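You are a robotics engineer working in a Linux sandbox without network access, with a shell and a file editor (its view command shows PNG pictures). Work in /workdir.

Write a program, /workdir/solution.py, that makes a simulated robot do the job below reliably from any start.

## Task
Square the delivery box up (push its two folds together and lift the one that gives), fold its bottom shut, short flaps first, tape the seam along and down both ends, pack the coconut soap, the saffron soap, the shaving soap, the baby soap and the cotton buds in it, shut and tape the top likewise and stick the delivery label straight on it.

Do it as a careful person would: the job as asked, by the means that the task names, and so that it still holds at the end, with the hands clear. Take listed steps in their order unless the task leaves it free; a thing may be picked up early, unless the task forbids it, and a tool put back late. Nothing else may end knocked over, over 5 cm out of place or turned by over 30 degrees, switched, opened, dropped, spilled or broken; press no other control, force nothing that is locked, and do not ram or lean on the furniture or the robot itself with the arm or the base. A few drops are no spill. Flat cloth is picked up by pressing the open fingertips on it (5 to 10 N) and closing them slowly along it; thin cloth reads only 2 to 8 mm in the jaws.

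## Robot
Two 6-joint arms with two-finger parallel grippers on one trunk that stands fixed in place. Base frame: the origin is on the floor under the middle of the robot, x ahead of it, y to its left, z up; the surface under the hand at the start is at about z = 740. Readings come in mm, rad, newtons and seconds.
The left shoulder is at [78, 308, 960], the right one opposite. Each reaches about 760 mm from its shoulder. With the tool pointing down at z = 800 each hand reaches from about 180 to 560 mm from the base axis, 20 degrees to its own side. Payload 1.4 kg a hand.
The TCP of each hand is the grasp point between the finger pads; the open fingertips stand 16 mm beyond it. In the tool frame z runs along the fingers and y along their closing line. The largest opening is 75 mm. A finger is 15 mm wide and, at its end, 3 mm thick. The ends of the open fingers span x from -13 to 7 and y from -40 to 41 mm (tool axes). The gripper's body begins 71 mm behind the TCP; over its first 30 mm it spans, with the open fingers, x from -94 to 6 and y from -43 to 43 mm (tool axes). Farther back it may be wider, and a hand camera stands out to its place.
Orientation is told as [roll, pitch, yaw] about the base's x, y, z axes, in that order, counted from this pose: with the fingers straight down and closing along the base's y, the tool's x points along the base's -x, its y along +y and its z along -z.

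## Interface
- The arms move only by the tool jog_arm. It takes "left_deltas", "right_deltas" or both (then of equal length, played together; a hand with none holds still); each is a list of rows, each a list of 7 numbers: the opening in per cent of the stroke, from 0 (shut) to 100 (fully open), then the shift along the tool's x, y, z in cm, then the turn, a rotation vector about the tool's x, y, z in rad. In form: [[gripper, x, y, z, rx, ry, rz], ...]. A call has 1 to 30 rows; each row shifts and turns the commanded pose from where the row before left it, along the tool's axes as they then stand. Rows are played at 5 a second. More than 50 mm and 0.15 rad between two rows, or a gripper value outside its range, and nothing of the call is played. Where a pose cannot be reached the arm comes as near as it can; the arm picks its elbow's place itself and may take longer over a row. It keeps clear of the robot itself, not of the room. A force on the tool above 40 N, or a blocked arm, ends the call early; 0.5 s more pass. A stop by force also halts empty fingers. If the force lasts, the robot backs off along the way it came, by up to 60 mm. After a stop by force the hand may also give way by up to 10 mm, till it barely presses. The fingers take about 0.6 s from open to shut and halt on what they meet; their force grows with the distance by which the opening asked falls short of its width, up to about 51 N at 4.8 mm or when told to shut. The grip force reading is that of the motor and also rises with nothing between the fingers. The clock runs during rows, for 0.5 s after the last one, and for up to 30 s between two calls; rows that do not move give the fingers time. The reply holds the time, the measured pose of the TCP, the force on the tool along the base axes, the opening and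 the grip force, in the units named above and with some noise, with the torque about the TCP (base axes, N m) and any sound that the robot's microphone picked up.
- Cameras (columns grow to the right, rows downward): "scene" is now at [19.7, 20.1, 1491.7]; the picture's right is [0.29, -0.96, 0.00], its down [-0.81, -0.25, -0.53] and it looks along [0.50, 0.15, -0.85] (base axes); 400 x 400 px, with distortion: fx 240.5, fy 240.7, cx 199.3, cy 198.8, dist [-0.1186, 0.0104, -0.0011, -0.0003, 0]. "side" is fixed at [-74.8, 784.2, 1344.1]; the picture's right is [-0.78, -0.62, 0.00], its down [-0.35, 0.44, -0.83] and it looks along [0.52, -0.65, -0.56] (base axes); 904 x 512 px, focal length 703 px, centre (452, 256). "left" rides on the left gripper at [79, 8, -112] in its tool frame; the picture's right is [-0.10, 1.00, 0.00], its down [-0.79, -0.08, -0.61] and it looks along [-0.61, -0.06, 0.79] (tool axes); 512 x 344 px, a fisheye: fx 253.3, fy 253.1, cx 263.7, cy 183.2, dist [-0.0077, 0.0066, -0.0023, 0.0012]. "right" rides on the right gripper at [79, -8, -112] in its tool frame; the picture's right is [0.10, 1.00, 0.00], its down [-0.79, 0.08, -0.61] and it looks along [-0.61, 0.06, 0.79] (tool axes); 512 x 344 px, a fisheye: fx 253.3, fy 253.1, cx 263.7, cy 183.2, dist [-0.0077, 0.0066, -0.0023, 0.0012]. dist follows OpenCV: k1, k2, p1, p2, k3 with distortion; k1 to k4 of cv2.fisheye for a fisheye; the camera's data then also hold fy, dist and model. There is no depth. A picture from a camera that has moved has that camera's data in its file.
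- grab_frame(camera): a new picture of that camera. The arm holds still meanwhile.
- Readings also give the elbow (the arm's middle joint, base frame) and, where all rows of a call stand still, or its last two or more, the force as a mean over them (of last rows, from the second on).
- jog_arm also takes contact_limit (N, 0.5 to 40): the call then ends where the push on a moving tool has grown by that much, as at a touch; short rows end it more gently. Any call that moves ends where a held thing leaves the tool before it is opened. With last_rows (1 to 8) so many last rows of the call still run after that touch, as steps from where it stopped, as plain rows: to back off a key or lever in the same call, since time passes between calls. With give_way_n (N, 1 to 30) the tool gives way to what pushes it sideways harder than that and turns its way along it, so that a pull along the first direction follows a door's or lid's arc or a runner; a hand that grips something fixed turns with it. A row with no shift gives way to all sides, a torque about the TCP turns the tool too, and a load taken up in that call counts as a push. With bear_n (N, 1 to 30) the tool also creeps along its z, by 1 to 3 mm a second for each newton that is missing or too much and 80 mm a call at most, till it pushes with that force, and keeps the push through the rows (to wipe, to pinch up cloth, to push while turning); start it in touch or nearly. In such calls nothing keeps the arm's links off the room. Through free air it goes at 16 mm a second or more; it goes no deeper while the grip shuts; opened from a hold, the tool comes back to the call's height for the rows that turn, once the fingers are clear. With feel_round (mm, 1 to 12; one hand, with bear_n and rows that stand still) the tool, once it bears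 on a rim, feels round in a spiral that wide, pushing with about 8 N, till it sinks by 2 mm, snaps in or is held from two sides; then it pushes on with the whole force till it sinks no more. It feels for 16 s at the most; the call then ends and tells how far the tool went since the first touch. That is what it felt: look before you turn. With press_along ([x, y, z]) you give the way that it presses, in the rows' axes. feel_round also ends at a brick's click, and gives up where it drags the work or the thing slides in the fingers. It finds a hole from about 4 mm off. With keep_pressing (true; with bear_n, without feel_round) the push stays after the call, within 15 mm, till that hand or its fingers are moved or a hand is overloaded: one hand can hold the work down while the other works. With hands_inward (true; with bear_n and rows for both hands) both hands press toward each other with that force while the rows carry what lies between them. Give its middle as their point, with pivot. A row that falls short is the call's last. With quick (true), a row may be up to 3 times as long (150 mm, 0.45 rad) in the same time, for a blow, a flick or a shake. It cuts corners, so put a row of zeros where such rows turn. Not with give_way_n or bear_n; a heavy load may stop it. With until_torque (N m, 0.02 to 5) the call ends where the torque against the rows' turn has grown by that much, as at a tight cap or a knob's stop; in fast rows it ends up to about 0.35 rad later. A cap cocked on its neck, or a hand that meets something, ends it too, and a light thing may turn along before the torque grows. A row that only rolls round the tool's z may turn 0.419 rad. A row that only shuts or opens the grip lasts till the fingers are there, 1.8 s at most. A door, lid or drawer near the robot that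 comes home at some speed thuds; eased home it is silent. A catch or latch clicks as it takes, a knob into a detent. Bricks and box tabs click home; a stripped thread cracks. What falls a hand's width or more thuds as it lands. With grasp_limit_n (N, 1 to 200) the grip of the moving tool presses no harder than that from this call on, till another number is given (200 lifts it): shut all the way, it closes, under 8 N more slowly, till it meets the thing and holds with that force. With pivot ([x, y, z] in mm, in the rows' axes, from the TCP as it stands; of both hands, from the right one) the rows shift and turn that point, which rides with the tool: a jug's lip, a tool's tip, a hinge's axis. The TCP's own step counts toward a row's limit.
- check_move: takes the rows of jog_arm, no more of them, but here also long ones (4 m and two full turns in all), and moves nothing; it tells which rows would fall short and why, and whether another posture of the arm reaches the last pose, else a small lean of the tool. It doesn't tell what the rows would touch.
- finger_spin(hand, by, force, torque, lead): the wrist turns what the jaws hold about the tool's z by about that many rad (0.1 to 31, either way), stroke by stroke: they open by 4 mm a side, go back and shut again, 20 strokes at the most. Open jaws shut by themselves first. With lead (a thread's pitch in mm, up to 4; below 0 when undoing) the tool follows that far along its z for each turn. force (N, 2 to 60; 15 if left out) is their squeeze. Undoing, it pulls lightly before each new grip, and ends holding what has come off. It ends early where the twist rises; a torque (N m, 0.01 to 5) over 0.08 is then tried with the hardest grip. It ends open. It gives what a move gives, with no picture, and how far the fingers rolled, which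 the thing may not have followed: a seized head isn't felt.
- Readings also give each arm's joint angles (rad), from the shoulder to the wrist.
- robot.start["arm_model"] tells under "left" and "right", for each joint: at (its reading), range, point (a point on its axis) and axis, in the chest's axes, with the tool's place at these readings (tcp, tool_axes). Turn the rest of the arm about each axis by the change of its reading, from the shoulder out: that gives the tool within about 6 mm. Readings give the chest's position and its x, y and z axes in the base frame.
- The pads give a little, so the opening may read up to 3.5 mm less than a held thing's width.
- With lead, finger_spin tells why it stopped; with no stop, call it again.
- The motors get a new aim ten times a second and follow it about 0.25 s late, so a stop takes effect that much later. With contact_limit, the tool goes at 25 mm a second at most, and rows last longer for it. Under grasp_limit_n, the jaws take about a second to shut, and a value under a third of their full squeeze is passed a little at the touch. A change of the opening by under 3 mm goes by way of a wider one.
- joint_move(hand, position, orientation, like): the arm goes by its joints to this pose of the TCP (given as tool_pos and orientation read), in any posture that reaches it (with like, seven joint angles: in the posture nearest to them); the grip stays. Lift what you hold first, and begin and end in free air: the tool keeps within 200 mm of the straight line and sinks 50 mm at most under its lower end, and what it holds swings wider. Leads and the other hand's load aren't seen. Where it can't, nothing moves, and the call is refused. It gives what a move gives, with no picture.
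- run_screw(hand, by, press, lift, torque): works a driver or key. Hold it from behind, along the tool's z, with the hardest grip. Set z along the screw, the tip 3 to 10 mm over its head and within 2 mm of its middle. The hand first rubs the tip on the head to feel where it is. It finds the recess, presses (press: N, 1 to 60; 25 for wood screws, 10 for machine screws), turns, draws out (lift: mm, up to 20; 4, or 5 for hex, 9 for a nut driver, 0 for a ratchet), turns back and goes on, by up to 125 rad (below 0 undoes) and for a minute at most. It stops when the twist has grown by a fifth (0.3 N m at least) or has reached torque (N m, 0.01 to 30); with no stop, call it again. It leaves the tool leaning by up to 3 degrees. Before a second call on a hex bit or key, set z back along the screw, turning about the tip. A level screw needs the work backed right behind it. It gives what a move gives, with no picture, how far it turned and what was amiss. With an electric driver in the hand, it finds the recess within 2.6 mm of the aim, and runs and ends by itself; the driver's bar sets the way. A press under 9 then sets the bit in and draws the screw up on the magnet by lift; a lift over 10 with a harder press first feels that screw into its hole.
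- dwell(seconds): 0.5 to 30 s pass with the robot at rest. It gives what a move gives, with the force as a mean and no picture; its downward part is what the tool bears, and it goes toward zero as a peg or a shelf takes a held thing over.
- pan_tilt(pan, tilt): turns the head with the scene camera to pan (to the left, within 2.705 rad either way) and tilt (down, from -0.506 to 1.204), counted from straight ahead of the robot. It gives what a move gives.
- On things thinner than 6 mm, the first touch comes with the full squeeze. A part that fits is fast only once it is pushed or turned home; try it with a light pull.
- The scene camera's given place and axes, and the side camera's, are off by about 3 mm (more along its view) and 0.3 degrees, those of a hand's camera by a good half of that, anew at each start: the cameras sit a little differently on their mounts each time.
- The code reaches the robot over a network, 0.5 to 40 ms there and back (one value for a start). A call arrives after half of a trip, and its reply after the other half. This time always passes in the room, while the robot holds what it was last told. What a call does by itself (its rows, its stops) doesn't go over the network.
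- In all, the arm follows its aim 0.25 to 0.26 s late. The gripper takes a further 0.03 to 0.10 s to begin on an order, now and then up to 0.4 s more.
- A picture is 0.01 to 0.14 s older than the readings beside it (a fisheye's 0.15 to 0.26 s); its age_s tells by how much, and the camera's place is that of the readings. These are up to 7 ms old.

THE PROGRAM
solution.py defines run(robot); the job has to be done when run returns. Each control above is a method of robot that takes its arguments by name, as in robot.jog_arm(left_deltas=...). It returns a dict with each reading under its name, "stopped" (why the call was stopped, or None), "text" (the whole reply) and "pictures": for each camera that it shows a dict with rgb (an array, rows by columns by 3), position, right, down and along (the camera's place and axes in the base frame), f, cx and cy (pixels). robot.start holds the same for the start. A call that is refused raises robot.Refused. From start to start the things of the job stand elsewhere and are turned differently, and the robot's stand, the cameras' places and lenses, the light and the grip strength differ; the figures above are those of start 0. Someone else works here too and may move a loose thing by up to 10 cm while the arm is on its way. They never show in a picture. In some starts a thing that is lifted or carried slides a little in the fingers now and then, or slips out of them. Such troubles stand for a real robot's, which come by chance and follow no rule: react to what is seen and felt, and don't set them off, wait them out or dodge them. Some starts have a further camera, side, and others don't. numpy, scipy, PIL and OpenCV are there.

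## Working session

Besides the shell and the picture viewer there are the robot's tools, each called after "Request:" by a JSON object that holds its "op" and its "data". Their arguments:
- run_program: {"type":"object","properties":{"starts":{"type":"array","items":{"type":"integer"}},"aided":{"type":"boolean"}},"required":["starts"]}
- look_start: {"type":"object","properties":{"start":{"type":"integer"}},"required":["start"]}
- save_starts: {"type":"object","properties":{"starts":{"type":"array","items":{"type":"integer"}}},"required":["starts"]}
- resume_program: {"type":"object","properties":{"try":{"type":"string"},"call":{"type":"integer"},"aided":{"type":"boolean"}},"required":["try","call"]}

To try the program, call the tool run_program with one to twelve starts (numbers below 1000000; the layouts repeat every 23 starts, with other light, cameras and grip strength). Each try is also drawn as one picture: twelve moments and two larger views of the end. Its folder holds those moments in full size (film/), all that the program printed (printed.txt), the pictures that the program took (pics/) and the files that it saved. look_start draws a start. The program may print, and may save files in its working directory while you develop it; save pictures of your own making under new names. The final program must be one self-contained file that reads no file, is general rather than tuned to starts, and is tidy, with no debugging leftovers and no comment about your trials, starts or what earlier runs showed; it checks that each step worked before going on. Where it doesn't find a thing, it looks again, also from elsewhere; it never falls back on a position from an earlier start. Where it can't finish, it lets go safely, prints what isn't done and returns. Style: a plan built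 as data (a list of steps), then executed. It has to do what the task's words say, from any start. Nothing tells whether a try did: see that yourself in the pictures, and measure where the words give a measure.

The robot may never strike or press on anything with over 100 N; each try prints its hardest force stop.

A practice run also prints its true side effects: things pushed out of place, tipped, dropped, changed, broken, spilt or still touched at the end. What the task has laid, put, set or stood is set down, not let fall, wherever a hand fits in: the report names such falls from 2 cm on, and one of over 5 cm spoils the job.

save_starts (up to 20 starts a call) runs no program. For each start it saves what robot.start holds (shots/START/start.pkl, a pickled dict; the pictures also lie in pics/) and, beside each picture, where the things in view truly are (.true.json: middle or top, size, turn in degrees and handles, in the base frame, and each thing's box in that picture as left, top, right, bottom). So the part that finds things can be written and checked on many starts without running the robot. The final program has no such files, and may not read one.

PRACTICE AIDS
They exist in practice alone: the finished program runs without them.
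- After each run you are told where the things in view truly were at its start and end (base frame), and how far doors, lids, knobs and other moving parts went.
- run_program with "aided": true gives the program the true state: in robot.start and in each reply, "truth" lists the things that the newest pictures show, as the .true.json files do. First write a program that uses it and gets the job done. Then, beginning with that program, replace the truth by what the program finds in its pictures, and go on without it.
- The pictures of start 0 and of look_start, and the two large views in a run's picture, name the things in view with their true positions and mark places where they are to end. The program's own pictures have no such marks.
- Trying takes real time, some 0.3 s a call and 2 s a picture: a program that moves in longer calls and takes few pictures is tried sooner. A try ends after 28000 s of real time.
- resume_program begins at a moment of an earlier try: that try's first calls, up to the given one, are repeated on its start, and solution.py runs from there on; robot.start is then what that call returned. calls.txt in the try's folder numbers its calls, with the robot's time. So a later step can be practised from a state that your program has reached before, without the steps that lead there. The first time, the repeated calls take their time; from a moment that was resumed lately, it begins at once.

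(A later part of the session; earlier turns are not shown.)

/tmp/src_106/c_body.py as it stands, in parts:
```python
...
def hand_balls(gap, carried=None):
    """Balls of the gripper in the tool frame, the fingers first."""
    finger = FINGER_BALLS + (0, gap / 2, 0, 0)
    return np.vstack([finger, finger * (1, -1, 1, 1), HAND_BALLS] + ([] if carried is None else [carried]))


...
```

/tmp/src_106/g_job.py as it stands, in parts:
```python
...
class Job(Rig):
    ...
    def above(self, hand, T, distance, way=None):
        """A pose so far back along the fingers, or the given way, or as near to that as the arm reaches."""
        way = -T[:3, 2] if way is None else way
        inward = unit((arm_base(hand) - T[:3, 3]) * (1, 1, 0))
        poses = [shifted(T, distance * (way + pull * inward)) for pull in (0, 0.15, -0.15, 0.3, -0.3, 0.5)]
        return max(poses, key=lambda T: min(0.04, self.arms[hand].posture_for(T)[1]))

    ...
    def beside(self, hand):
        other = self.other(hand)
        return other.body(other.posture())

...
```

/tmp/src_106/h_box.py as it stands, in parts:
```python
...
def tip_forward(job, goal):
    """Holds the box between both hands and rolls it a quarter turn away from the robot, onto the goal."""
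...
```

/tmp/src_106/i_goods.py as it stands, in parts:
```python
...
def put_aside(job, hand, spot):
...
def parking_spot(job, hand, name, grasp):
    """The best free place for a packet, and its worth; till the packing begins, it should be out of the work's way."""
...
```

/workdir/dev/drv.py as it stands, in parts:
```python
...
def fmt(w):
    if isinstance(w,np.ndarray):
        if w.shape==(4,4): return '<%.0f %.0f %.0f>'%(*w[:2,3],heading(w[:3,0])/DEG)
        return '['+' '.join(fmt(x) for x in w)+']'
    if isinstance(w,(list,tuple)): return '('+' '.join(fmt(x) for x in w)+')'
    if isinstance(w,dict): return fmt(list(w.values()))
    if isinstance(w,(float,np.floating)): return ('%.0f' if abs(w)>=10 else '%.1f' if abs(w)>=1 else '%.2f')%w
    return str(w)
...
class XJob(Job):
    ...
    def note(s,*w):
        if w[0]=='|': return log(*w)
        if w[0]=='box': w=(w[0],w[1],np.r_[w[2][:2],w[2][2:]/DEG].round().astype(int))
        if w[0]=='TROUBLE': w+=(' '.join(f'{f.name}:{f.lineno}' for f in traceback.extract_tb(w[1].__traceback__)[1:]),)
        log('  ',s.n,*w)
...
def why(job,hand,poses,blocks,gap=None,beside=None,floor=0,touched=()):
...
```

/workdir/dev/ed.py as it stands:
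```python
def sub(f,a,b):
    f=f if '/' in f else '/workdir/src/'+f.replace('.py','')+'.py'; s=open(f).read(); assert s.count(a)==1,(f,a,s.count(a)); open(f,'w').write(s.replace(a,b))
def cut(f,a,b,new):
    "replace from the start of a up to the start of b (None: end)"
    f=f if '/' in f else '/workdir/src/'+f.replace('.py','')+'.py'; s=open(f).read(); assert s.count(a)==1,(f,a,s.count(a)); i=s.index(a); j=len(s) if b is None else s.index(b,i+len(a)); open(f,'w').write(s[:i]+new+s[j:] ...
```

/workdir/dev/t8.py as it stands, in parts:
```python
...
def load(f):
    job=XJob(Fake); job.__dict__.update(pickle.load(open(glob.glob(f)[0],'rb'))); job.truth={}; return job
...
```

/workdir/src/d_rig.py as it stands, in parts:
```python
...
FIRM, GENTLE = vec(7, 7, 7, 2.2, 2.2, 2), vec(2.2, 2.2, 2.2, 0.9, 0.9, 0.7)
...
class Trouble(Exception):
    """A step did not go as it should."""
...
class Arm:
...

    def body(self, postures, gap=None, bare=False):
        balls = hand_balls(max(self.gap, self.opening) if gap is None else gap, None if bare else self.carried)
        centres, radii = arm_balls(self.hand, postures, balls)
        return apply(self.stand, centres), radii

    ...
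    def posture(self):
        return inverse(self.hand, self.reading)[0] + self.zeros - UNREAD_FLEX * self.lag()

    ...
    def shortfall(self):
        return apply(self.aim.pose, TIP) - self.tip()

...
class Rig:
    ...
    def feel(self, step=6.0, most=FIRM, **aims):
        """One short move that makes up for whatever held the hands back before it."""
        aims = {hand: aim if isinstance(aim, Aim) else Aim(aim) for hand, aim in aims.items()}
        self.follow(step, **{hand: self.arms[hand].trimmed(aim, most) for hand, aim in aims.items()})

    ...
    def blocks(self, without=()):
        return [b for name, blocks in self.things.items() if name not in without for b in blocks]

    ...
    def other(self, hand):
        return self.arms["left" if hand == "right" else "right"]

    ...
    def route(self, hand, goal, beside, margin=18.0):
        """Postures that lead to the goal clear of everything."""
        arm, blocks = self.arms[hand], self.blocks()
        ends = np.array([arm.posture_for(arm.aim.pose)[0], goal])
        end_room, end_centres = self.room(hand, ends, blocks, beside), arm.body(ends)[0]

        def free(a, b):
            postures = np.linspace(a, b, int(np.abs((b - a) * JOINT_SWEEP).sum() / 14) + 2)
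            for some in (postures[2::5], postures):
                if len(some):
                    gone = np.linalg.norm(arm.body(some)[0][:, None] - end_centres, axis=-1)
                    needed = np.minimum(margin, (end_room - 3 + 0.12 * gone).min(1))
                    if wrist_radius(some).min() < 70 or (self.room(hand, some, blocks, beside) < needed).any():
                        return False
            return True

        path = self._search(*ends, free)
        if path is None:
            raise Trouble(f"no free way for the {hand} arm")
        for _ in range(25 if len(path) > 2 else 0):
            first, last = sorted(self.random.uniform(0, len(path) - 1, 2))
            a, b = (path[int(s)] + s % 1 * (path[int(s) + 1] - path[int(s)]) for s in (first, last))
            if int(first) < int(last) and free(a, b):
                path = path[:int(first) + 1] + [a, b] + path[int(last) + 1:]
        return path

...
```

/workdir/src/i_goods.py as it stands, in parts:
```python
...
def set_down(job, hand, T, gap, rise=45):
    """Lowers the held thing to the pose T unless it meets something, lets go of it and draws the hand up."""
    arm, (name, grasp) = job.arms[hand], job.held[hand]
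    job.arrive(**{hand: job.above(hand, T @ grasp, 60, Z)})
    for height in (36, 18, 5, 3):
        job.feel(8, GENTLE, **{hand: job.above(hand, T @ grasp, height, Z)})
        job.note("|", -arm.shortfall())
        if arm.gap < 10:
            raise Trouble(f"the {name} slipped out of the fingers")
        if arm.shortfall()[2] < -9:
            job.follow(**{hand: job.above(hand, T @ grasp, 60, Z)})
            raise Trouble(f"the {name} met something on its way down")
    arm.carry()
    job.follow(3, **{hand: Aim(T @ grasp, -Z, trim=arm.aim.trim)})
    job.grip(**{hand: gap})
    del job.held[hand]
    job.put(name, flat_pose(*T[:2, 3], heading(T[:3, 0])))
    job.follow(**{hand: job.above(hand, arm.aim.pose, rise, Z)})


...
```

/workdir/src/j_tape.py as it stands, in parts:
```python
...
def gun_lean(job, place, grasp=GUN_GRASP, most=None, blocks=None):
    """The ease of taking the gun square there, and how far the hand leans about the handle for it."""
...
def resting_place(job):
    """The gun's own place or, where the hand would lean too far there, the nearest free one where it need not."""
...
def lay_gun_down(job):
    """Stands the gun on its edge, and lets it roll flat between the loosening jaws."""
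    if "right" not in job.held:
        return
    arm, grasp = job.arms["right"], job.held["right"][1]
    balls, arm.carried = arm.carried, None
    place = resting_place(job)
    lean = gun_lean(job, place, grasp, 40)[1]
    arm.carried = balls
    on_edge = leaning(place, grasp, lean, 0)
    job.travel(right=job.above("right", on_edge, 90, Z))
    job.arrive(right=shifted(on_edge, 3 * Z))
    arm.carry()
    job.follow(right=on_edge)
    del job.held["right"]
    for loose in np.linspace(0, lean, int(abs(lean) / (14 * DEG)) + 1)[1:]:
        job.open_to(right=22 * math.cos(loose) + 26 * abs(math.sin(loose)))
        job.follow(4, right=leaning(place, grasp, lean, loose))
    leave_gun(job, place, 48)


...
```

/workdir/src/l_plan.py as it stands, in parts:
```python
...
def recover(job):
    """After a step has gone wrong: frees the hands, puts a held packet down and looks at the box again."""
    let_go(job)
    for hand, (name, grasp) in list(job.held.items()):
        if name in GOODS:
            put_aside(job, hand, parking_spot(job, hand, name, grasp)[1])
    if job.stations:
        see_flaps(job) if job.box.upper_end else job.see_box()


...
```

View /workdir/view/a.jpg

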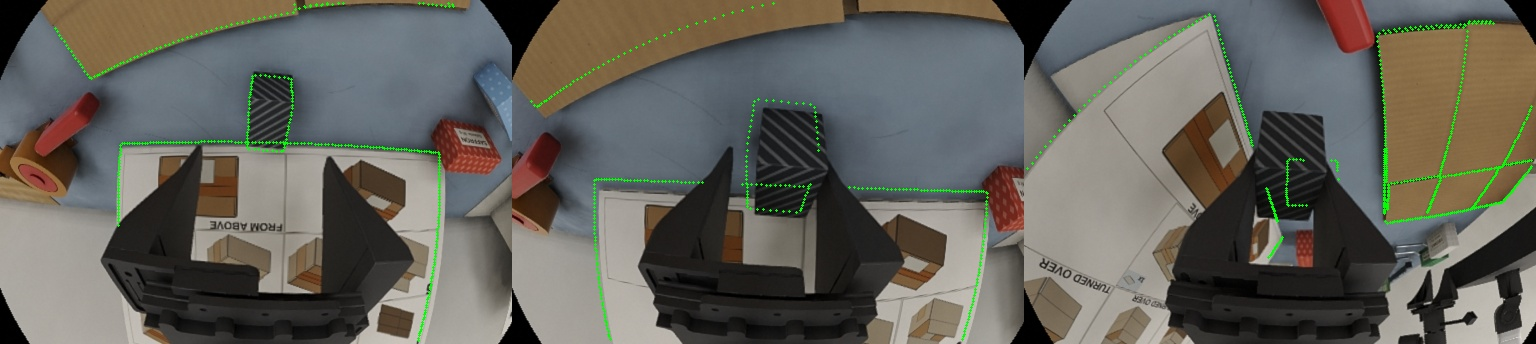

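```bash
cd /workdir; cat > /tmp/e.py <<'E'
from ed import *
f='src/i_goods.py'
sub(f,'''        job.feel(8, GENTLE, **{hand: job.above(hand, T @ grasp, height, Z)})
        job.note("|", -arm.shortfall())
''','''        job.feel(8, GENTLE, **{hand: job.above(hand, T @ grasp, height, Z)})
        if arm.shortfall()[2] < -9:
            job.feel(8, GENTLE, **{hand: arm.aim})
        job.note("|", -arm.shortfall())
''')
sub('src/d_rig.py','''    def body(self, postures, gap=None, bare=False):
        balls = hand_balls(max(self.gap, self.opening) if gap is None else gap, None if bare else self.carried)
''','''    @contextlib.contextmanager
    def as_if_empty(self):
        balls, self.carried = self.carried, None
        try:
            yield
        finally:
            self.carried = balls

    def body(self, postures, gap=None):
        balls = hand_balls(max(self.gap, self.opening) if gap is None else gap, self.carried)
''')
sub('src/j_tape.py','''    balls, arm.carried = arm.carried, None
    place = resting_place(job)
    lean = gun_lean(job, place, grasp, 40)[1]
    arm.carried = balls
''','''    with arm.as_if_empty():
        place = resting_place(job)
        lean = gun_lean(job, place, grasp, 40)[1]
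''')
sub('src/l_plan.py','''            put_aside(job, hand, parking_spot(job, hand, name, grasp)[1])
''','''            with job.arms[hand].as_if_empty():
                spot = parking_spot(job, hand, name, grasp)[1]
            put_aside(job, hand, spot)
''')
E
dev/py /tmp/e.py; grep -n "bare" src/*.py | grep -v "j_tape"; cat src/k_label.py; sed -n 1,60p src/a_geom.py | grep -n "" | head -0; grep -n "def inverse" -A32 src/a_geom.py; cat /tmp/dry2.txt
```

```text
src/e_sight.py:37:            centres, radii = arm.body(arm.posture(), arm.gap, bare=True)
src/f_things.py:91:        self.bare = np.zeros(FLOOR.shape[:2], bool)
src/f_things.py:94:            self.bare |= self._seen(view) & (sample(bench, view.project(FLOOR)) > 0.9)
src/f_things.py:95:        broad = ndimage.binary_opening(self.bare, np.ones((5, 5)))
src/f_things.py:116:        covered &= ~self.bare & (self.inside(FLOOR) > 14) & (block_distance(known, FLOOR) > 8)
from j_tape import *

# ----------------------------------------------------------------------------------------------
# The label
# ----------------------------------------------------------------------------------------------


def label_approach(job, hand):
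    """The ease of taking the label's corner which overhangs the feeder, and the hand's pose for it in the label's frame."""
    def approach(values):
        R = aimed(-s * values[0] * DEG, values[1] * DEG, -s * math.copysign(SQUARE, values[2]))
        return pose((-39, 28 * s, 0), R) @ pose((0, 0, -4))

    def score(values, floor):
        T = job.places["feeder"] @ LABEL_ON_FEEDER @ approach(values)
        ease = job.ease(hand, [T, T @ pose((0, 0, -40)), job.above(hand, T, 80), shifted(T, 100 * Z)], blocks, 20)
        return min(8, ease / 2, 2 * job.ease(hand, [T], feeder, 0)) - abs(values[0] - 70) / 15 - abs(values[1] - 45) / 10

    s, feeder = SIDE[hand], placed(job.places["feeder"], FEEDER)
    blocks = job.blocks(["feeder", "box", *GOODS]) + Box(job.stations["taping"], SQUARE, dict.fromkeys(FLAPS, SQUARE)).blocks
    ease, values = best_choice(score, (40, 28, -1), (110, 65, 1), [(70, 45, 1), (70, 38, 1)], 200, 7.5)
    job.note("label", hand, ease, values)
    return ease + s * job.places["feeder"][1, 3] / 200, approach(values)


def take_label(job):
    if job.held:
        return
    job.travel(**PARKED)
    kind, screens = job.kinds["feeder"], job.blocks(["feeder"])
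    views = job.look("scene")
    seen, score = kind.refine(views, job.places["feeder"], screens)
    if score < SURE:
        job.locate("feeder", views)
    hand = max(SIDE, key=lambda hand: SIDE[hand] * (label_place(job) - job.box.pose)[1, 3])
    approach = label_approach(job, hand)[1]
    arm, upper = job.arms[hand], np.sign(approach[2, 1])

    def jaws(gap):
        return job.places["feeder"] @ LABEL_ON_FEEDER @ approach @ pose((0, upper * gap / 2, 0))

    aside = -25 * unit(jaws(0)[:3, 2] * (1, 1, 0))
    job.open_to(**{hand: STROKE})
    job.travel(**{hand: job.above(hand, jaws(0), 80)})
    seen, score = kind.refine(job.look(hand), job.places["feeder"], screens, (12, 6, 3))
    job.note("label seen", score, apart(seen, job.places["feeder"]))
    if score < SURE:
        raise Trouble("the label does not show on the feeder")
    job.put("feeder", seen)
    job.open_to(**{hand: 36})
    job.follow(**{hand: [shifted(jaws(36), aside + 25 * Z), shifted(jaws(36), aside)]})
    job.arrive(6, **{hand: jaws(36)})
    for gap in (20, 10, 0):
        job.open_to(**{hand: gap})
        job.follow(4, **{hand: jaws(gap)})
    for pace, rise in ((4, 30), (4, 45), (7, 100)):
        # The robot may take the thin label for lost as it comes off its backing; the cameras settle that.
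        with contextlib.suppress(Stopped):
            job.follow(pace, **{hand: shifted(jaws(0), rise * Z)})
    job.note("label gap", arm.gap)
    normal = upper * approach[:3, 1]
    into_jaws = turn_about(approach[:3, 3] + 4 * approach[:3, 2], unit(np.cross(normal, Z)), math.acos(normal[2]))
    hold(job, hand, "label", into_jaws @ approach, 0, np.zeros(3))
    job.things["feeder"] = placed(seen, FEEDER)


def label_place(job):
    """The middle of the front top flap, with the label's length along the seam."""
    F = job.box.frame()
    return F @ pose((0, -36 * np.sign(job.box.pose[:3, 1] @ F[:3, 1]), LID))


def stick_label(job):
    """Lays the label's free edge on the box, presses it on with the other hand and lets go of the rest."""
    take_label(job)
    hand = next(iter(job.held))
    helper, s = job.other(hand).hand, SIDE[hand]

    def laid(tilt, height=0.0):
        return shifted(label_place(job) @ turn_about(-29 * s * Y, X, s * tilt * DEG) @ job.held[hand][1], height * Z)

    def pressing(values, x, y, height=0.0, force=0.0):
        D = label_place(job)
        spot = apply(D, (x, s * y, height + 7 * math.sin(values[1] * DEG)))
        return tip_at(spot, D[:3, :3] @ aimed(s * values[0] * DEG, values[1] * DEG), -force * Z)

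    job.make_way(hand, [laid(20, 35)])
    job.travel(**{hand: laid(20, 35)})
    target = label_place(job)[:3, 3] + 40 * Z
    job.travel(**{helper: job.view_of(helper, target, sorted(-s * vec(70, 150)), (40, 70), (220, 290))})
    views = job.look("scene", helper)
    job.see_box(views, rigid=True)
    grasp = see_hold(job, hand, views)
    if contrast(views, placed(job.arms[hand].tool() @ inv(grasp), LABEL), "white")[0] < 0.4:
        del job.held[hand]
        raise Trouble("the label is not between the fingers")
    job.arms[hand].carry()
    blocks = job.blocks(["box"])
    away = -unit(laid(0)[:3, 2] * (1, 1, 0))
    tilt = max(range(10, 31, 2),
               key=lambda tilt: min(6, job.ease(hand, [laid(tilt), shifted(laid(tilt), 40 * away)], blocks, 12)) - tilt / 10)
    beside = job.arms[hand].body(job.arms[hand].posture_for(laid(tilt))[0], 12)
    ease, values = best_choice(lambda values, floor: job.ease(helper, [pressing(values, 8, -18), pressing(values, 8, -18, 30)],
                                                              blocks, 45, beside, floor), (75, 10), (105, 50), tries=60, enough=25)
    job.note("label tilt", tilt, ease, values)
    job.open_to(**{helper: 45})
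    job.arrive(**{hand: laid(tilt, 8)})
    job.travel(**{helper: pressing(values, 8, -18, 35)})
    job.arrive(3, 0.8, **{hand: laid(tilt, 3)})
    job.feel(3, **{hand: laid(tilt, -1)})
    job.follow(5, **{helper: [pressing(values, 8, -18), pressing(values, 8, -18, 0, 12)]})
    job.wait(1)
    free = shifted(laid(tilt), 5 * Z)
    job.open_to(**{hand: 12})
    job.follow(**{hand: free})
    del job.held[hand]
    job.follow(4, **{hand: shifted(free, 40 * away)})
    job.travel(**{hand: PARKED[hand]})
    for x, y, last in ((-16, 18, (8, -18)), (16, 18, (-16, 18)), (-16, -10, (16, 18))):
        job.follow(6, **{helper: [pressing(values, *last), pressing(values, *last, 18), pressing(values, x, y, 18),
                                  pressing(values, x, y), pressing(values, x, y, 0, 10)]})
    job.follow(**{helper: [pressing(values, x, y), pressing(values, x, y, 40)]})


def check_label(job):
    views = job.watch_box()
    job.see_box(views, rigid=True)
    D = label_place(job)
    kind = Kind("white", placed(pose((0, 0, D[2, 3] - TABLE)), LABEL), range(0, 180, 10))
    T, score = kind.find(views, where=block_distance(job.box.blocks, FLOOR + 5 * Z) < 10)
    skew = wrap(heading(T[:3, 0]) - heading(D[:3, 0]), math.pi) / DEG
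    job.note("label", score, skew, (T - D)[:2, 3])
    if score < SURE or abs(skew) > 8:
        raise Trouble("the label does not show straight on the box")
143:def inverse(hand, T):
144-    """Joint angles for a tool pose, and their least margin to a limit (below 0: out of reach)."""
145-    R = T[:3, :3] @ TOOL_IN_WRIST.T
146-    wrist = T[:3, 3] - R @ LINKS[5] - arm_base(hand)
147-    q1 = heading(wrist)
148-    M = rot(Z, -q1) @ R
149-    pitch = math.atan2(-M[2, 0], M[0, 0])
150-    q5 = math.asin(max(-1.0, min(1.0, M[1, 0])))
151-    q6 = math.atan2(-M[1, 2], M[1, 1])
152-    out = math.hypot(wrist[0], wrist[1]) - LINKS[0][0] - LINKS[3][0] * math.cos(pitch)
153-    up = wrist[2] + LINKS[3][0] * math.sin(pitch)
154-    upper, fore, span = LINKS[1][2], math.hypot(LINKS[2][0], LINKS[2][2]), math.hypot(out, up)
155-    bend = math.acos(max(-1.0, min(1.0, (span ** 2 - upper ** 2 - fore ** 2) / (2 * upper * fore))))
156-    q2 = math.atan2(out, up) - math.atan2(fore * math.sin(bend), upper + fore * math.cos(bend))
157-    q3 = bend + math.atan2(LINKS[2][2], LINKS[2][0])
158-    q = vec(q1, q2, q3, wrap(pitch - q2 - q3 + math.pi / 2), q5, q6)
159-    margin = min((q - JOINT_LOW).min(), (JOINT_HIGH - q).min(), (upper + fore - 3 - span) / 100,
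160-                 (math.hypot(*wrist[:2]) - 80) / 100)
161-    return q, margin
162-
163-
164-# ----------------------------------------------------------------------------------------------
165-# Cameras
166-# ----------------------------------------------------------------------------------------------
167-
168-class View:
169-    """A picture with its lens and its camera's pose."""
170-
171-    def __init__(self, data):
172-        self.rgb = np.asarray(data["rgb"])
173-        self.height, self.width = self.rgb.shape[:2]
174-        axes = np.column_stack([data["right"], data["down"], data["along"]])
175-        self.pose = pose(data["position"], Rotation.from_matrix(axes).as_matrix())
7 ok calls 616 pics 156 t 1157 cpu 165 {'heave': 66}
9 FAILED step 12: Trouble('no free way for the left arm') turn_up:142 tip_forward:161 travel:361 route:324
```

```bash
cd /workdir; cat > /tmp/e.py <<'E'
from ed import *
sub('src/e_sight.py','''            centres, radii = arm.body(arm.posture(), arm.gap, bare=True)
''','''            with arm.as_if_empty():
                centres, radii = arm.body(arm.posture(), arm.gap)
''')
E
dev/py /tmp/e.py; cat dev/dry.py; sed -n 95,371p src/h_box.py; for s in 31 38 41; do grep -o "cpu [0-9.]*" runs/106_start$s/log.txt | awk '{s+=$2} END{print s}'; tail -n 1 runs/106_start$s/log.txt; echo; done
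```

```text
"""offline dry run of the plan with perfect physics and no vision: dry.py [layouts] [verbose]"""
import sys,inspect; sys.path.insert(0,'/workdir/dev')
from t8 import *
import i_goods,j_tape,k_label,f_things
class Dry(XJob):
    def call(s,control,**kw):
        s.n+=1; fs=[]; f=sys._getframe()
        while f: fs.append(f.f_code.co_name); f=f.f_back
        s.t+=kw.get('seconds',0)+(0.5+0.2*max([len(v) for k,v in kw.items() if 'deltas' in k]) if control=='jog_arm' else 0)
        for h,a in s.arms.items():
            if h+'_deltas' in kw:
                r=np.array(kw[h+'_deltas']); assert np.linalg.norm(r[:,1:4],axis=1).max()<=5 and np.linalg.norm(r[:,4:],axis=1).max()<=.15 and 0<=r[0,0]<=100
                a.reading=forward(h,(a.posture_for(a.aim.pose)[0]-a.zeros+UNREAD_FLEX*inverse(h,a.command)[0])/(1+UNREAD_FLEX))
                g={'pinch':2.4,'lift_packet':31,'take_gun':21.8,'slide_gun':38}
                if a.opening>0: a.gap=a.opening; a.stop=0
                else:
                    if 'grip' in fs: a.stop=max(g.get(n,0) for n in fs)
                    a.gap=getattr(a,'stop',0)
        if control=='jog_arm':
            (p,ra),(q,rb)=(a.body(inverse(h,a.command)[0],a.gap,True) for h,a in s.arms.items()); d=(cdist(p[0],q[0])-ra[:,None]-rb).min()
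            if d<14: s.warn[('arms',fs[[i for i,n in enumerate(fs) if n not in('call','play','follow','feel','arrive','grip','travel','step')][0]])]=round(d)
        if control=='joint_move':
            a=s.arms[kw['hand']]; C=pose(kw['position'],Rotation.from_euler('xyz',kw['orientation']).as_matrix()@DOWN); q=inverse(a.hand,C)[0]
            a.reading=forward(a.hand,q-SOFTNESS*a.levers(q,a.weight_at)[:,2]*a.weight); s.warn['heave']=s.warn.get('heave',0)+1
        s.heard+=' rip,'*(('roll_along' in fs)*(s.n%2)+3*('down_the_near_end' in fs))
        return dict(text='',stopped=None)
    def look(s,*c): s.pics+=len(c); return [None]*len(c)
    def see_box(s,views=None,loose=(),rigid=False): views or s.watch_box(); return 0
Kind.refine=lambda s,v,T,*a:(T,1.0)
for m in (i_goods,j_tape,k_label): m.see_hold=lambda job,h,v:job.held[h][1]
j_tape.tape_votes=lambda job,v:1.0*(SEAM_SPOTS>15) if job.__dict__.__setitem__('odd',not getattr(job,'odd',0)) or job.odd else np.ones(12)
k_label.contrast=lambda *a:[1]
for k in eval(sys.argv[1]):
    job=load(f'/workdir/runs/086_start{k}/ck1.pkl') if os.path.exists(f'/workdir/runs/086_start{k}') else fake(k); job.__class__=Dry; job.__dict__.pop('rips',0); job.heard=''; job.steepest_lean=26; job.most_sag=41; job.keep=0; job.pics=0; job.warn={}; job.gun_home=job.places["gun"]; t=time.time(); out=[]
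    Kind.find=lambda s,*a,**k:(job.gun_home if s.colour=='red' else label_place(job),1.0)
    def note(*w):
        if len(sys.argv)>2 and w[0] in sys.argv[2].split(','): say('   ',*w)
    if len(sys.argv)>3: explain(job,sys.modules[sys.argv[3]])
    job.note=note; job.travel(**PARKED)
    for i,(name,step,*args) in list(enumerate(PLAN))[1:]:
        pickle.dump({k:v for k,v in job.__dict__.items() if k not in('robot','note')},open(f'/tmp/pre{k}.pkl','wb'))
        try: step(job,*args)
        except Exception as e:
            tb=traceback.extract_tb(e.__traceback__); print(k,f'FAILED step {i}: {e!r} '+' '.join(f'{f.name}:{f.lineno}' for f in tb[1:])); del job.note; pickle.dump({k:v for k,v in job.__dict__.items() if k!='robot'},open(f'/tmp/fail{k}.pkl','wb')); break
    else: print(k,'ok calls',job.n,'pics',job.pics,'t',round(job.t),'cpu',round(time.time()-t),job.warn)
        job.follow(4, **aims(corner, 0, 8, down=3))
        job.note("squeeze", pitch / DEG, [-arm.shortfall() for arm in job.arms.values()])
        if held_apart() < -12:
            raise Trouble("a fingertip slid over its fold")
        way = [aims(corner, 0, 14, down=2), aims(corner, 0, 18)] + way
    for angle, slope, squeeze, lift in [stage for stage in OPENING[:-1] if stage[0] > corner]:
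        for force in np.linspace(squeeze, min(25, squeeze + 10), 3):
            job.follow(8, 0.04, **both(way + [aims(angle, slope, force, lift)]))
            way = []
            job.note("|", angle, held_apart())
            if held_apart() < 3:
                break
        if not -34 < held_apart() < 9:
            job.follow(8, 0.04, **both([aims(corner, 0, min(8, squeeze)), aims(corner, 0)]))
            raise Trouble("the folds did not give")
    job.follow(8, 0.04, **aims(*OPENING[-1]))
    job.wait(20)
    job.follow(8, 0.04, **aims(*OPENING[-1][:3], 12))
    F = flat_pose(*goal[:2, 3], heading(goal[:3, 0]), F[2, 3])
    pitch = squaring_pitch(job, F)
    job.follow(8, 0.04, **aims(*OPENING[-1][:3], 12))
    job.follow(8, 0.04, **both([aims(*stage) for stage in LAYING_DOWN] + [aims(90, 0, 0, 12, out=25)]))
    job.put_box(Box(F @ LYING, SQUARE))


def at_walls(values, T, half_width, squeeze=0.0):
    """Aims for the open fingertips on a box's sides; values are the spot (x, z) and each hand's pitch, tilt and roll."""
    aims = {}
    for (hand, s), (pitch, tilt, roll) in zip(SIDE.items(), (values[2:5], values[5:])):
        R = rot(Y, -pitch * DEG) @ rot(X, -s * tilt * DEG) @ aimed(0, 0, math.copysign(SQUARE, roll))
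        spot = vec(values[0], s * (half_width + 7 * math.cos(tilt * DEG)), values[1])
        aims[hand] = tip_at(apply(T, spot), T[:3, :3] @ R, -s * squeeze * T[:3, 1])
    return aims


def tip_forward(job, goal):
    """Holds the box between both hands and rolls it a quarter turn away from the robot, onto the goal."""
    box, blocks = job.box, job.blocks(["box"])
    F = box.frame()
    spots = apply(inv(F), corners(box.blocks))
    start, half = F @ pose((spots.min(0) + spots.max(0)) / 2), np.ptp(spots, axis=0) / 2
    wall = min((LENGTH / 2, WIDTH / 2), key=lambda inner: abs(inner - half[1])) + CARD
    end = flat_pose(*goal[:2, 3], wrap(heading(goal[:3, 0]), SQUARE)) @ pose(R=rot(Y, SQUARE))

    def midway(share, lift=0.0):
        T = blend(start, end, share)
        return shifted(T, Z * (TABLE + lift - corners([(T, half)])[:, 2].min()))

    def holding(values, T, out=0.0, squeeze=0.0):
        return at_walls(values, T, wall + out, squeeze)

    def score(values, floor):
        worst = 25
        for T, out in stages:
            for hand, aim in holding(values, T, out).items():
                if worst > floor:
                    worst = min(worst, job.ease(hand, [aim], blocks, STROKE, None, floor, [(T, half)]))
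        return worst - np.hypot(*values[:2]) / 10

    stages = [(midway(0, 8), 20), (midway(1, 8), 20), (midway(0), 0), (midway(1), 0), (midway(0.5, 12), 0)]
    ease, values = best_choice(score, (-25, -25) + (-20, 35, -1) * 2, (25, 25) + (110, 70, 1) * 2,
                               [USUAL_HOLD] + [(0, 0, 55, 55, a, 55, 55, b) for a in (-1, 1) for b in (-1, 1)], 700, 20)
    job.note("tip", ease, values)
    if ease < 0:
        raise Trouble("the hands have no room to turn the box")
    job.open_to(left=STROKE, right=STROKE)
    job.travel(**holding(values, midway(0, 5), 20))
    job.follow(6, **both([holding(values, midway(0)), holding(values, midway(0), 0, 6)]))
    job.follow(12, **both([holding(values, midway(share, 12), 0, 6) for share in np.linspace(0, 1, 13)]))
    job.follow(6, **both([holding(values, midway(1), 0, 6), holding(values, midway(1)), holding(values, midway(1, 5), 20)]))
    job.put_box(box.changed(midway(1) @ inv(start)))


def hinge(F, side):
    """The crease of an upper flap, its x inward; the short flaps are the even sides."""
    inner, wall = (WIDTH, "front") if side % 2 else (LENGTH, "right")
    return F @ pose(R=rot(Z, side * SQUARE)) @ pose((-(inner + CARD) / 2, 0, HALF_HEIGHT[wall]))


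def pinching(along, lean, roll, fold=0.0):
    """The tool's pose on a flap's rim, counted from the flap's hinge."""
    return pose(R=rot(Y, fold)) @ pose((0, along, 58), rot(X, lean * DEG) @ aimed(0, 0, math.copysign(SQUARE, roll)))


def best_pinch(job, hand, side, frames):
    """The easiest pinch on the flap at that side for taking the box through the frames."""
    blocks, fold = job.blocks(["box"]), job.box.flaps[job.box.flap_at(hinge(frames[0], side))]

    def score(values, floor):
        poses = [hinge(F, side) @ pinching(*values, fold) for F in frames]
        poses += [poses[0] @ pose((0, 0, -40)), poses[-1] @ pose((0, 0, -40))]
        return min(30, job.ease(hand, poses, blocks, 40, floor=floor)) - abs(values[0]) / 10 - 10 * abs(fold)

    ease, values = best_choice(score, (-25, -60, -1), (25, 60, 1), [(0, 0, -1), (0, 0, 1)], 70, 28)
    return ease, hinge(HERE, side) @ pinching(*values, fold)


def pinch(job, **poses):
    """Shuts the fingers on the flaps at these poses."""
    job.open_to(**dict.fromkeys(poses, 40))
    job.travel(**{hand: T @ pose((0, 0, -42)) for hand, T in poses.items()})
    job.arrive(**poses)
    job.grip(**dict.fromkeys(poses, 0))
    if not all(1.0 < job.arms[hand].gap < 6 for hand in poses):
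        raise Trouble("the fingers missed the flap")


def unpinch(job, *hands):
    job.grip(**dict.fromkeys(hands, 30))
    job.follow(**{hand: job.arms[hand].aim.pose @ pose((0, 0, -42)) for hand in hands})


def swing_box(job, goal, front_toward=None):
    """Takes the standing box by a long flap and brings its seam onto the goal's x axis, or else half way there."""
    box, start, options = job.box, job.box.frame(), []
    for share in (1, 0.5):
        for half_turns in (0, 1) if max(options, default=[0], key=merit)[0] < 5 else ():
            end = flat_pose(*goal[:2, 3], heading(goal[:3, 0]) + half_turns * math.pi, start[2, 3])
            front = -(end @ inv(start) @ box.pose)[:3, 1]
            if apart(start, end)[1] < 115 * DEG if front_toward is None else front @ front_toward > 0:
                frames = [blend(start, end, share * s) for s in (0, 0.5, 1)]
                options += [(*best_pinch(job, hand, side, frames), hand, frames) for hand in SIDE for side in LONG]
    ease, grasp, hand, frames = max(options, key=merit)
    end = frames[-1]
    job.note("swing", [round(option[0]) for option in options], hand)
    if ease < 0:
        raise Trouble("no hand reaches a flap to turn the box by")
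    job.make_way(hand, [F @ grasp @ pose((0, 0, back)) for F in frames for back in (0, -42)])
    pinch(job, **{hand: start @ grasp})
    lift = 3 if job.packed else 14
    job.follow(12, 0.07, **{hand: [shifted(blend(start, end, s), Z * lift) @ grasp for s in np.linspace(0, 1, 10)]})
    job.arrive(**{hand: end @ grasp})
    job.put_box(box.changed(end @ inv(start)))
    unpinch(job, hand)


def true_up(job):
    """Takes the standing tube by two facing flaps and shifts them till its corners are square."""
    box = job.box
    true = box.changed(corner=SQUARE + (SQUARE - box.corner) / 4)
    F = box.frame()
    sides = sorted(range(4), key=lambda side: -hinge(F, side)[1, 3])[::3]
    starts, ends = {}, {}
    for hand, side in zip(SIDE, sides):
        wall = box.flap_at(hinge(F, side))[0]
        ends[hand] = F @ best_pinch(job, hand, side, [F])[1]
        starts[hand] = box.parts[wall][0] @ inv(box.changed(corner=SQUARE).parts[wall][0]) @ ends[hand]
        ends[hand] = true.parts[wall][0] @ inv(box.parts[wall][0]) @ starts[hand]
    pinch(job, **starts)
    job.follow(4, 0.03, **ends)
    job.arrive(**ends)
    job.wait(2)
    job.put_box(box.changed(corner=SQUARE))
    unpinch(job, *SIDE)


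def bring_box(job, goal, front_toward=None):
    """Sees to it that the standing box is square and on the goal."""
    for _ in range(6):
        F = job.box.frame(heading(goal[:3, 0]))
        if np.linalg.norm((F - goal)[:2, 3]) > 15 or apart(F, goal)[1] > 6 * DEG:
            swing_box(job, goal, front_toward)
        elif abs(job.box.corner - SQUARE) > 4 * DEG and max(job.box.flaps.values()) < 20 * DEG:
            true_up(job)
        else:
            return F
        see_flaps(job)
    raise Trouble("the box does not stand as it should")


# ----------------------------------------------------------------------------------------------
# Folding the flaps
# ----------------------------------------------------------------------------------------------

SHORT, LONG = (0, 2), (1, 3)
JAMMED = 11.0
SHUT_FINGERS = hand_balls(0)[:2 * len(FINGER_BALLS)]


def see_flaps(job):
    """Looks at the box; returns the upper flaps' folds in degrees, the short flaps' and the long flaps'."""
    end = job.box.upper_end
    job.see_box(loose=[(wall, end) for wall in WALLS if job.box.flaps[wall, end] < SQUARE])
    return [vec(*(job.box.flaps[wall, end] for wall in pair)) / DEG for pair in (WALLS[1::2], WALLS[::2])]


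def facing_hinges(F, sides):
    return dict(zip(SIDE, sorted((hinge(F, side) for side in sides), key=lambda H: -H[1, 3])))


def flap_normal(H, fold):
    return H[:3, :3] @ rot(Y, fold * DEG) @ X


def on_flap(H, fold, force=0.0):
    """The aim that lays the open fingertips on the outside of a flap at that fold."""
    R = H[:3, :3] @ aimed(0, np.interp(fold, (0, 90, 141), (60, 45, 36)) * DEG)
    normal, along = flap_normal(H, fold), flap_normal(H, fold - 90)
    balls = (SHUT_FINGERS[:, :3] - TIP) @ R.T
    depth = (balls @ normal + SHUT_FINGERS[:, 3])[balls @ along + 52 < FLAP + 3].max()
    return tip_at(H[:3, 3] + along * 52 - normal * (depth + CARD / 2), R, normal * force)


def under_hinge(H, out=0.0, force=0.0):
    """The aim that puts the open fingertips against the wall, just below a flap's crease."""
    return tip_at(apply(H, (-CARD / 2 - 5 - out, 0, -9)), H[:3, :3] @ aimed(0, 45 * DEG), force * H[:3, 0])


def fold_flaps(job, hinges, deepest, hardest, seconds, rest, backing=None):
    """Folds flaps and holds them till their creases set. The pushes cancel: a hand folds the facing flap or backs the wall."""
    def aims(fold):
        found = {hand: on_flap(hinges[hand], fold, force) for hand, force in forces.items()}
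        if backing:
            found[backing] = under_hinge(hinges[backing], max(0, -fold), sum(forces.values()) * math.cos(fold * DEG))
        return found

    forces = {hand: 0.0 for hand in SIDE if hand != backing}
    flaps = {hand: job.box.flap_at(hinges[hand]) for hand in forces}
    job.open_to(left=50, right=50)
    job.travel(**aims(-22))
    for fold in np.linspace(0, deepest, round(deepest / 13) + 1):
        job.follow(6, **aims(fold))
        for hand, flap in flaps.items():
            touching = fold > job.box.flaps[flap] / DEG - 6
            forces[hand] = np.clip(job.arms[hand].push() @ flap_normal(hinges[hand], fold), 3 * touching, hardest)
    short = max(job.arms[hand].shortfall() @ flap_normal(hinges[hand], deepest) for hand in flaps)
    job.note("short by", short, forces)
    if short < JAMMED:
        job.wait(seconds)
    forces = dict.fromkeys(forces, 0.0)
    job.follow(8, **both([aims(fold) for fold in np.linspace(deepest - 25, -15 if backing else 25, 4)]))
    job.put_box(job.box.changed(flaps=dict.fromkeys(flaps.values(), rest * DEG)))
    if short >= JAMMED:
        raise Trouble("the flaps jam")


def trap_short_flaps(job, F):
    """Presses both short flaps down with one hand while the other folds a long flap over them."""
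    blocks, options = job.blocks(["box"]), []

    def folding(H, end, values, fold):
        return H @ pinching(88 * end, -end * values[0], values[1], fold * DEG)

    def pressing(H, values, height, force=0.0):
        spot = (WIDTH + CARD - values[3], 0, height + 7 * math.sin(values[2] * DEG) - 2)
        return tip_at(apply(H, spot), H[:3, :3] @ aimed(math.pi, values[2] * DEG), -force * Z)

    def score(values, floor):
        worst = job.ease(helper.hand, [pressing(H, values, 0), pressing(H, values, 30)], blocks, STROKE, floor=floor)
        if worst <= floor:
            return worst
        facing = [block(H, (WIDTH + 1, -100, -100), (WIDTH + 6, 100, FLAP)), block(H, (0, -103, -100), (WIDTH, 103, -2))]
        worst = min(worst, 15 + job.ease(helper.hand, [pressing(H, values, 0)], facing[:1], STROKE))
        beside = helper.body(helper.posture_for(pressing(H, values, 0).pose)[0], STROKE)
        poses = [folding(H, end, values, fold) for fold in (0, 35, 70)]
        return min(worst, job.ease(hand, poses, blocks, 30, beside, floor, facing))

    for hand in SIDE:
        for H in (hinge(F, side) for side in LONG):
            helper, end = job.other(hand), np.sign(H[:3, 1] @ (arm_base(hand) - F[:3, 3]))
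            options.append((*best_choice(score, (30, -1, 10, 35), (90, 1, 35, 62), tries=150), hand, helper.hand, H, end))
    ease, values, hand, helper, H, end = max(options, key=merit)
    job.note("trap", [round(option[0]) for option in options], values)
    if ease < 0:
        raise Trouble("the hands have no room to hold the short flaps down")
    job.open_to(**{helper: STROKE})
    job.travel(**{helper: pressing(H, values, 35)})
    job.follow(6, **{helper: pressing(H, values, -4, 8)})
    pinch(job, **{hand: folding(H, end, values, job.box.flaps[job.box.flap_at(H)] / DEG)})
    for fold in range(10, 71, 10):
        job.feel(**{hand: folding(H, end, values, fold)})
    job.wait(12)
    job.follow(**{hand: [folding(H, end, values, fold) for fold in (60, 50, 40)]})
    trapped = {job.box.flap_at(hinge(F, side)): 85 * DEG for side in SHORT}
    job.put_box(job.box.changed(flaps={job.box.flap_at(H): 38 * DEG, **trapped}))
    job.grip(**{hand: 20})
    job.follow(**{hand: job.arms[hand].aim.pose @ pose((0, 0, -45)), helper: pressing(H, values, 35)})
235.12
STEP 30 call 1112 t 1879: end 
269.94
STEP 30 call 1210 t 2032: end 
284.66
STEP 30 call 1306 t 2227: end 
```

```bash
cd /workdir; sed -i 's/a.body(inverse(h,a.command)\[0\],a.gap,True)/arm_balls(h,inverse(h,a.command)[0],hand_balls(a.gap))/; s/job.most_sag=41/job.most_sag=USUAL_SAG/' dev/dry.py; cat > /tmp/s3.py <<'E'
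from t8 import *
job=load('/tmp/pre9.pkl'); job.note=say
def travel(**g):
    for h,a in g.items():
        A=job.arms[h]; o=job.other(h)
        print(h,'now',why(job,h,[A.aim.pose],job.blocks(),None,job.beside(h)),'goal',why(job,h,[a.pose],job.blocks(),None,job.beside(h)),fmt(A.tip()),fmt(a.pose))
    raise SystemExit
job.travel=travel
tip_forward(job,job.stations['taping'])
E
dev/py /tmp/s3.py
```

```text
tip 8.8 [25 -2.3 72 52 0.12 55 54 -0.83]
left now l 35:q5 goal l 14:clutter/60 [328 247 999] <456 185 33>
right now r 33:q6 goal r 20:box/0 [539 -246 833] <432 -35 -48>
```

```bash
cd /workdir; cat > /tmp/e.py <<'E'
from ed import *
f='src/d_rig.py'
sub(f,'''        if path is None:
            raise Trouble(f"no free way for the {hand} arm")
''','''        if path is None and margin > 6:
            return self.route(hand, goal, beside, 6)
        if path is None:
            raise Trouble(f"no free way for the {hand} arm")
''')
E
dev/py /tmp/e.py; cat > /tmp/s3.py <<'E'
from t8 import *
job=load('/tmp/pre9.pkl'); job.note=say
def follow(*a,**k): print('route ok',time.time()-t); raise SystemExit
job.follow=follow; t=time.time()
tip_forward(job,job.stations['taping'])
E
dev/py /tmp/s3.py & timeout 100 dev/py dev/dry.py "[16]"; wait; python3 dev/build.py; cp -r src /tmp/src_111; dev/go.sh "keep=True,tries=4"
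```

```text
tip 8.8 [25 -2.3 72 52 0.12 55 54 -0.83]
route ok 7.507683992385864
16 ok calls 599 pics 165 t 1201 cpu 79 {'heave': 7}
2959 lines; unused [] undefined [] long 1
```

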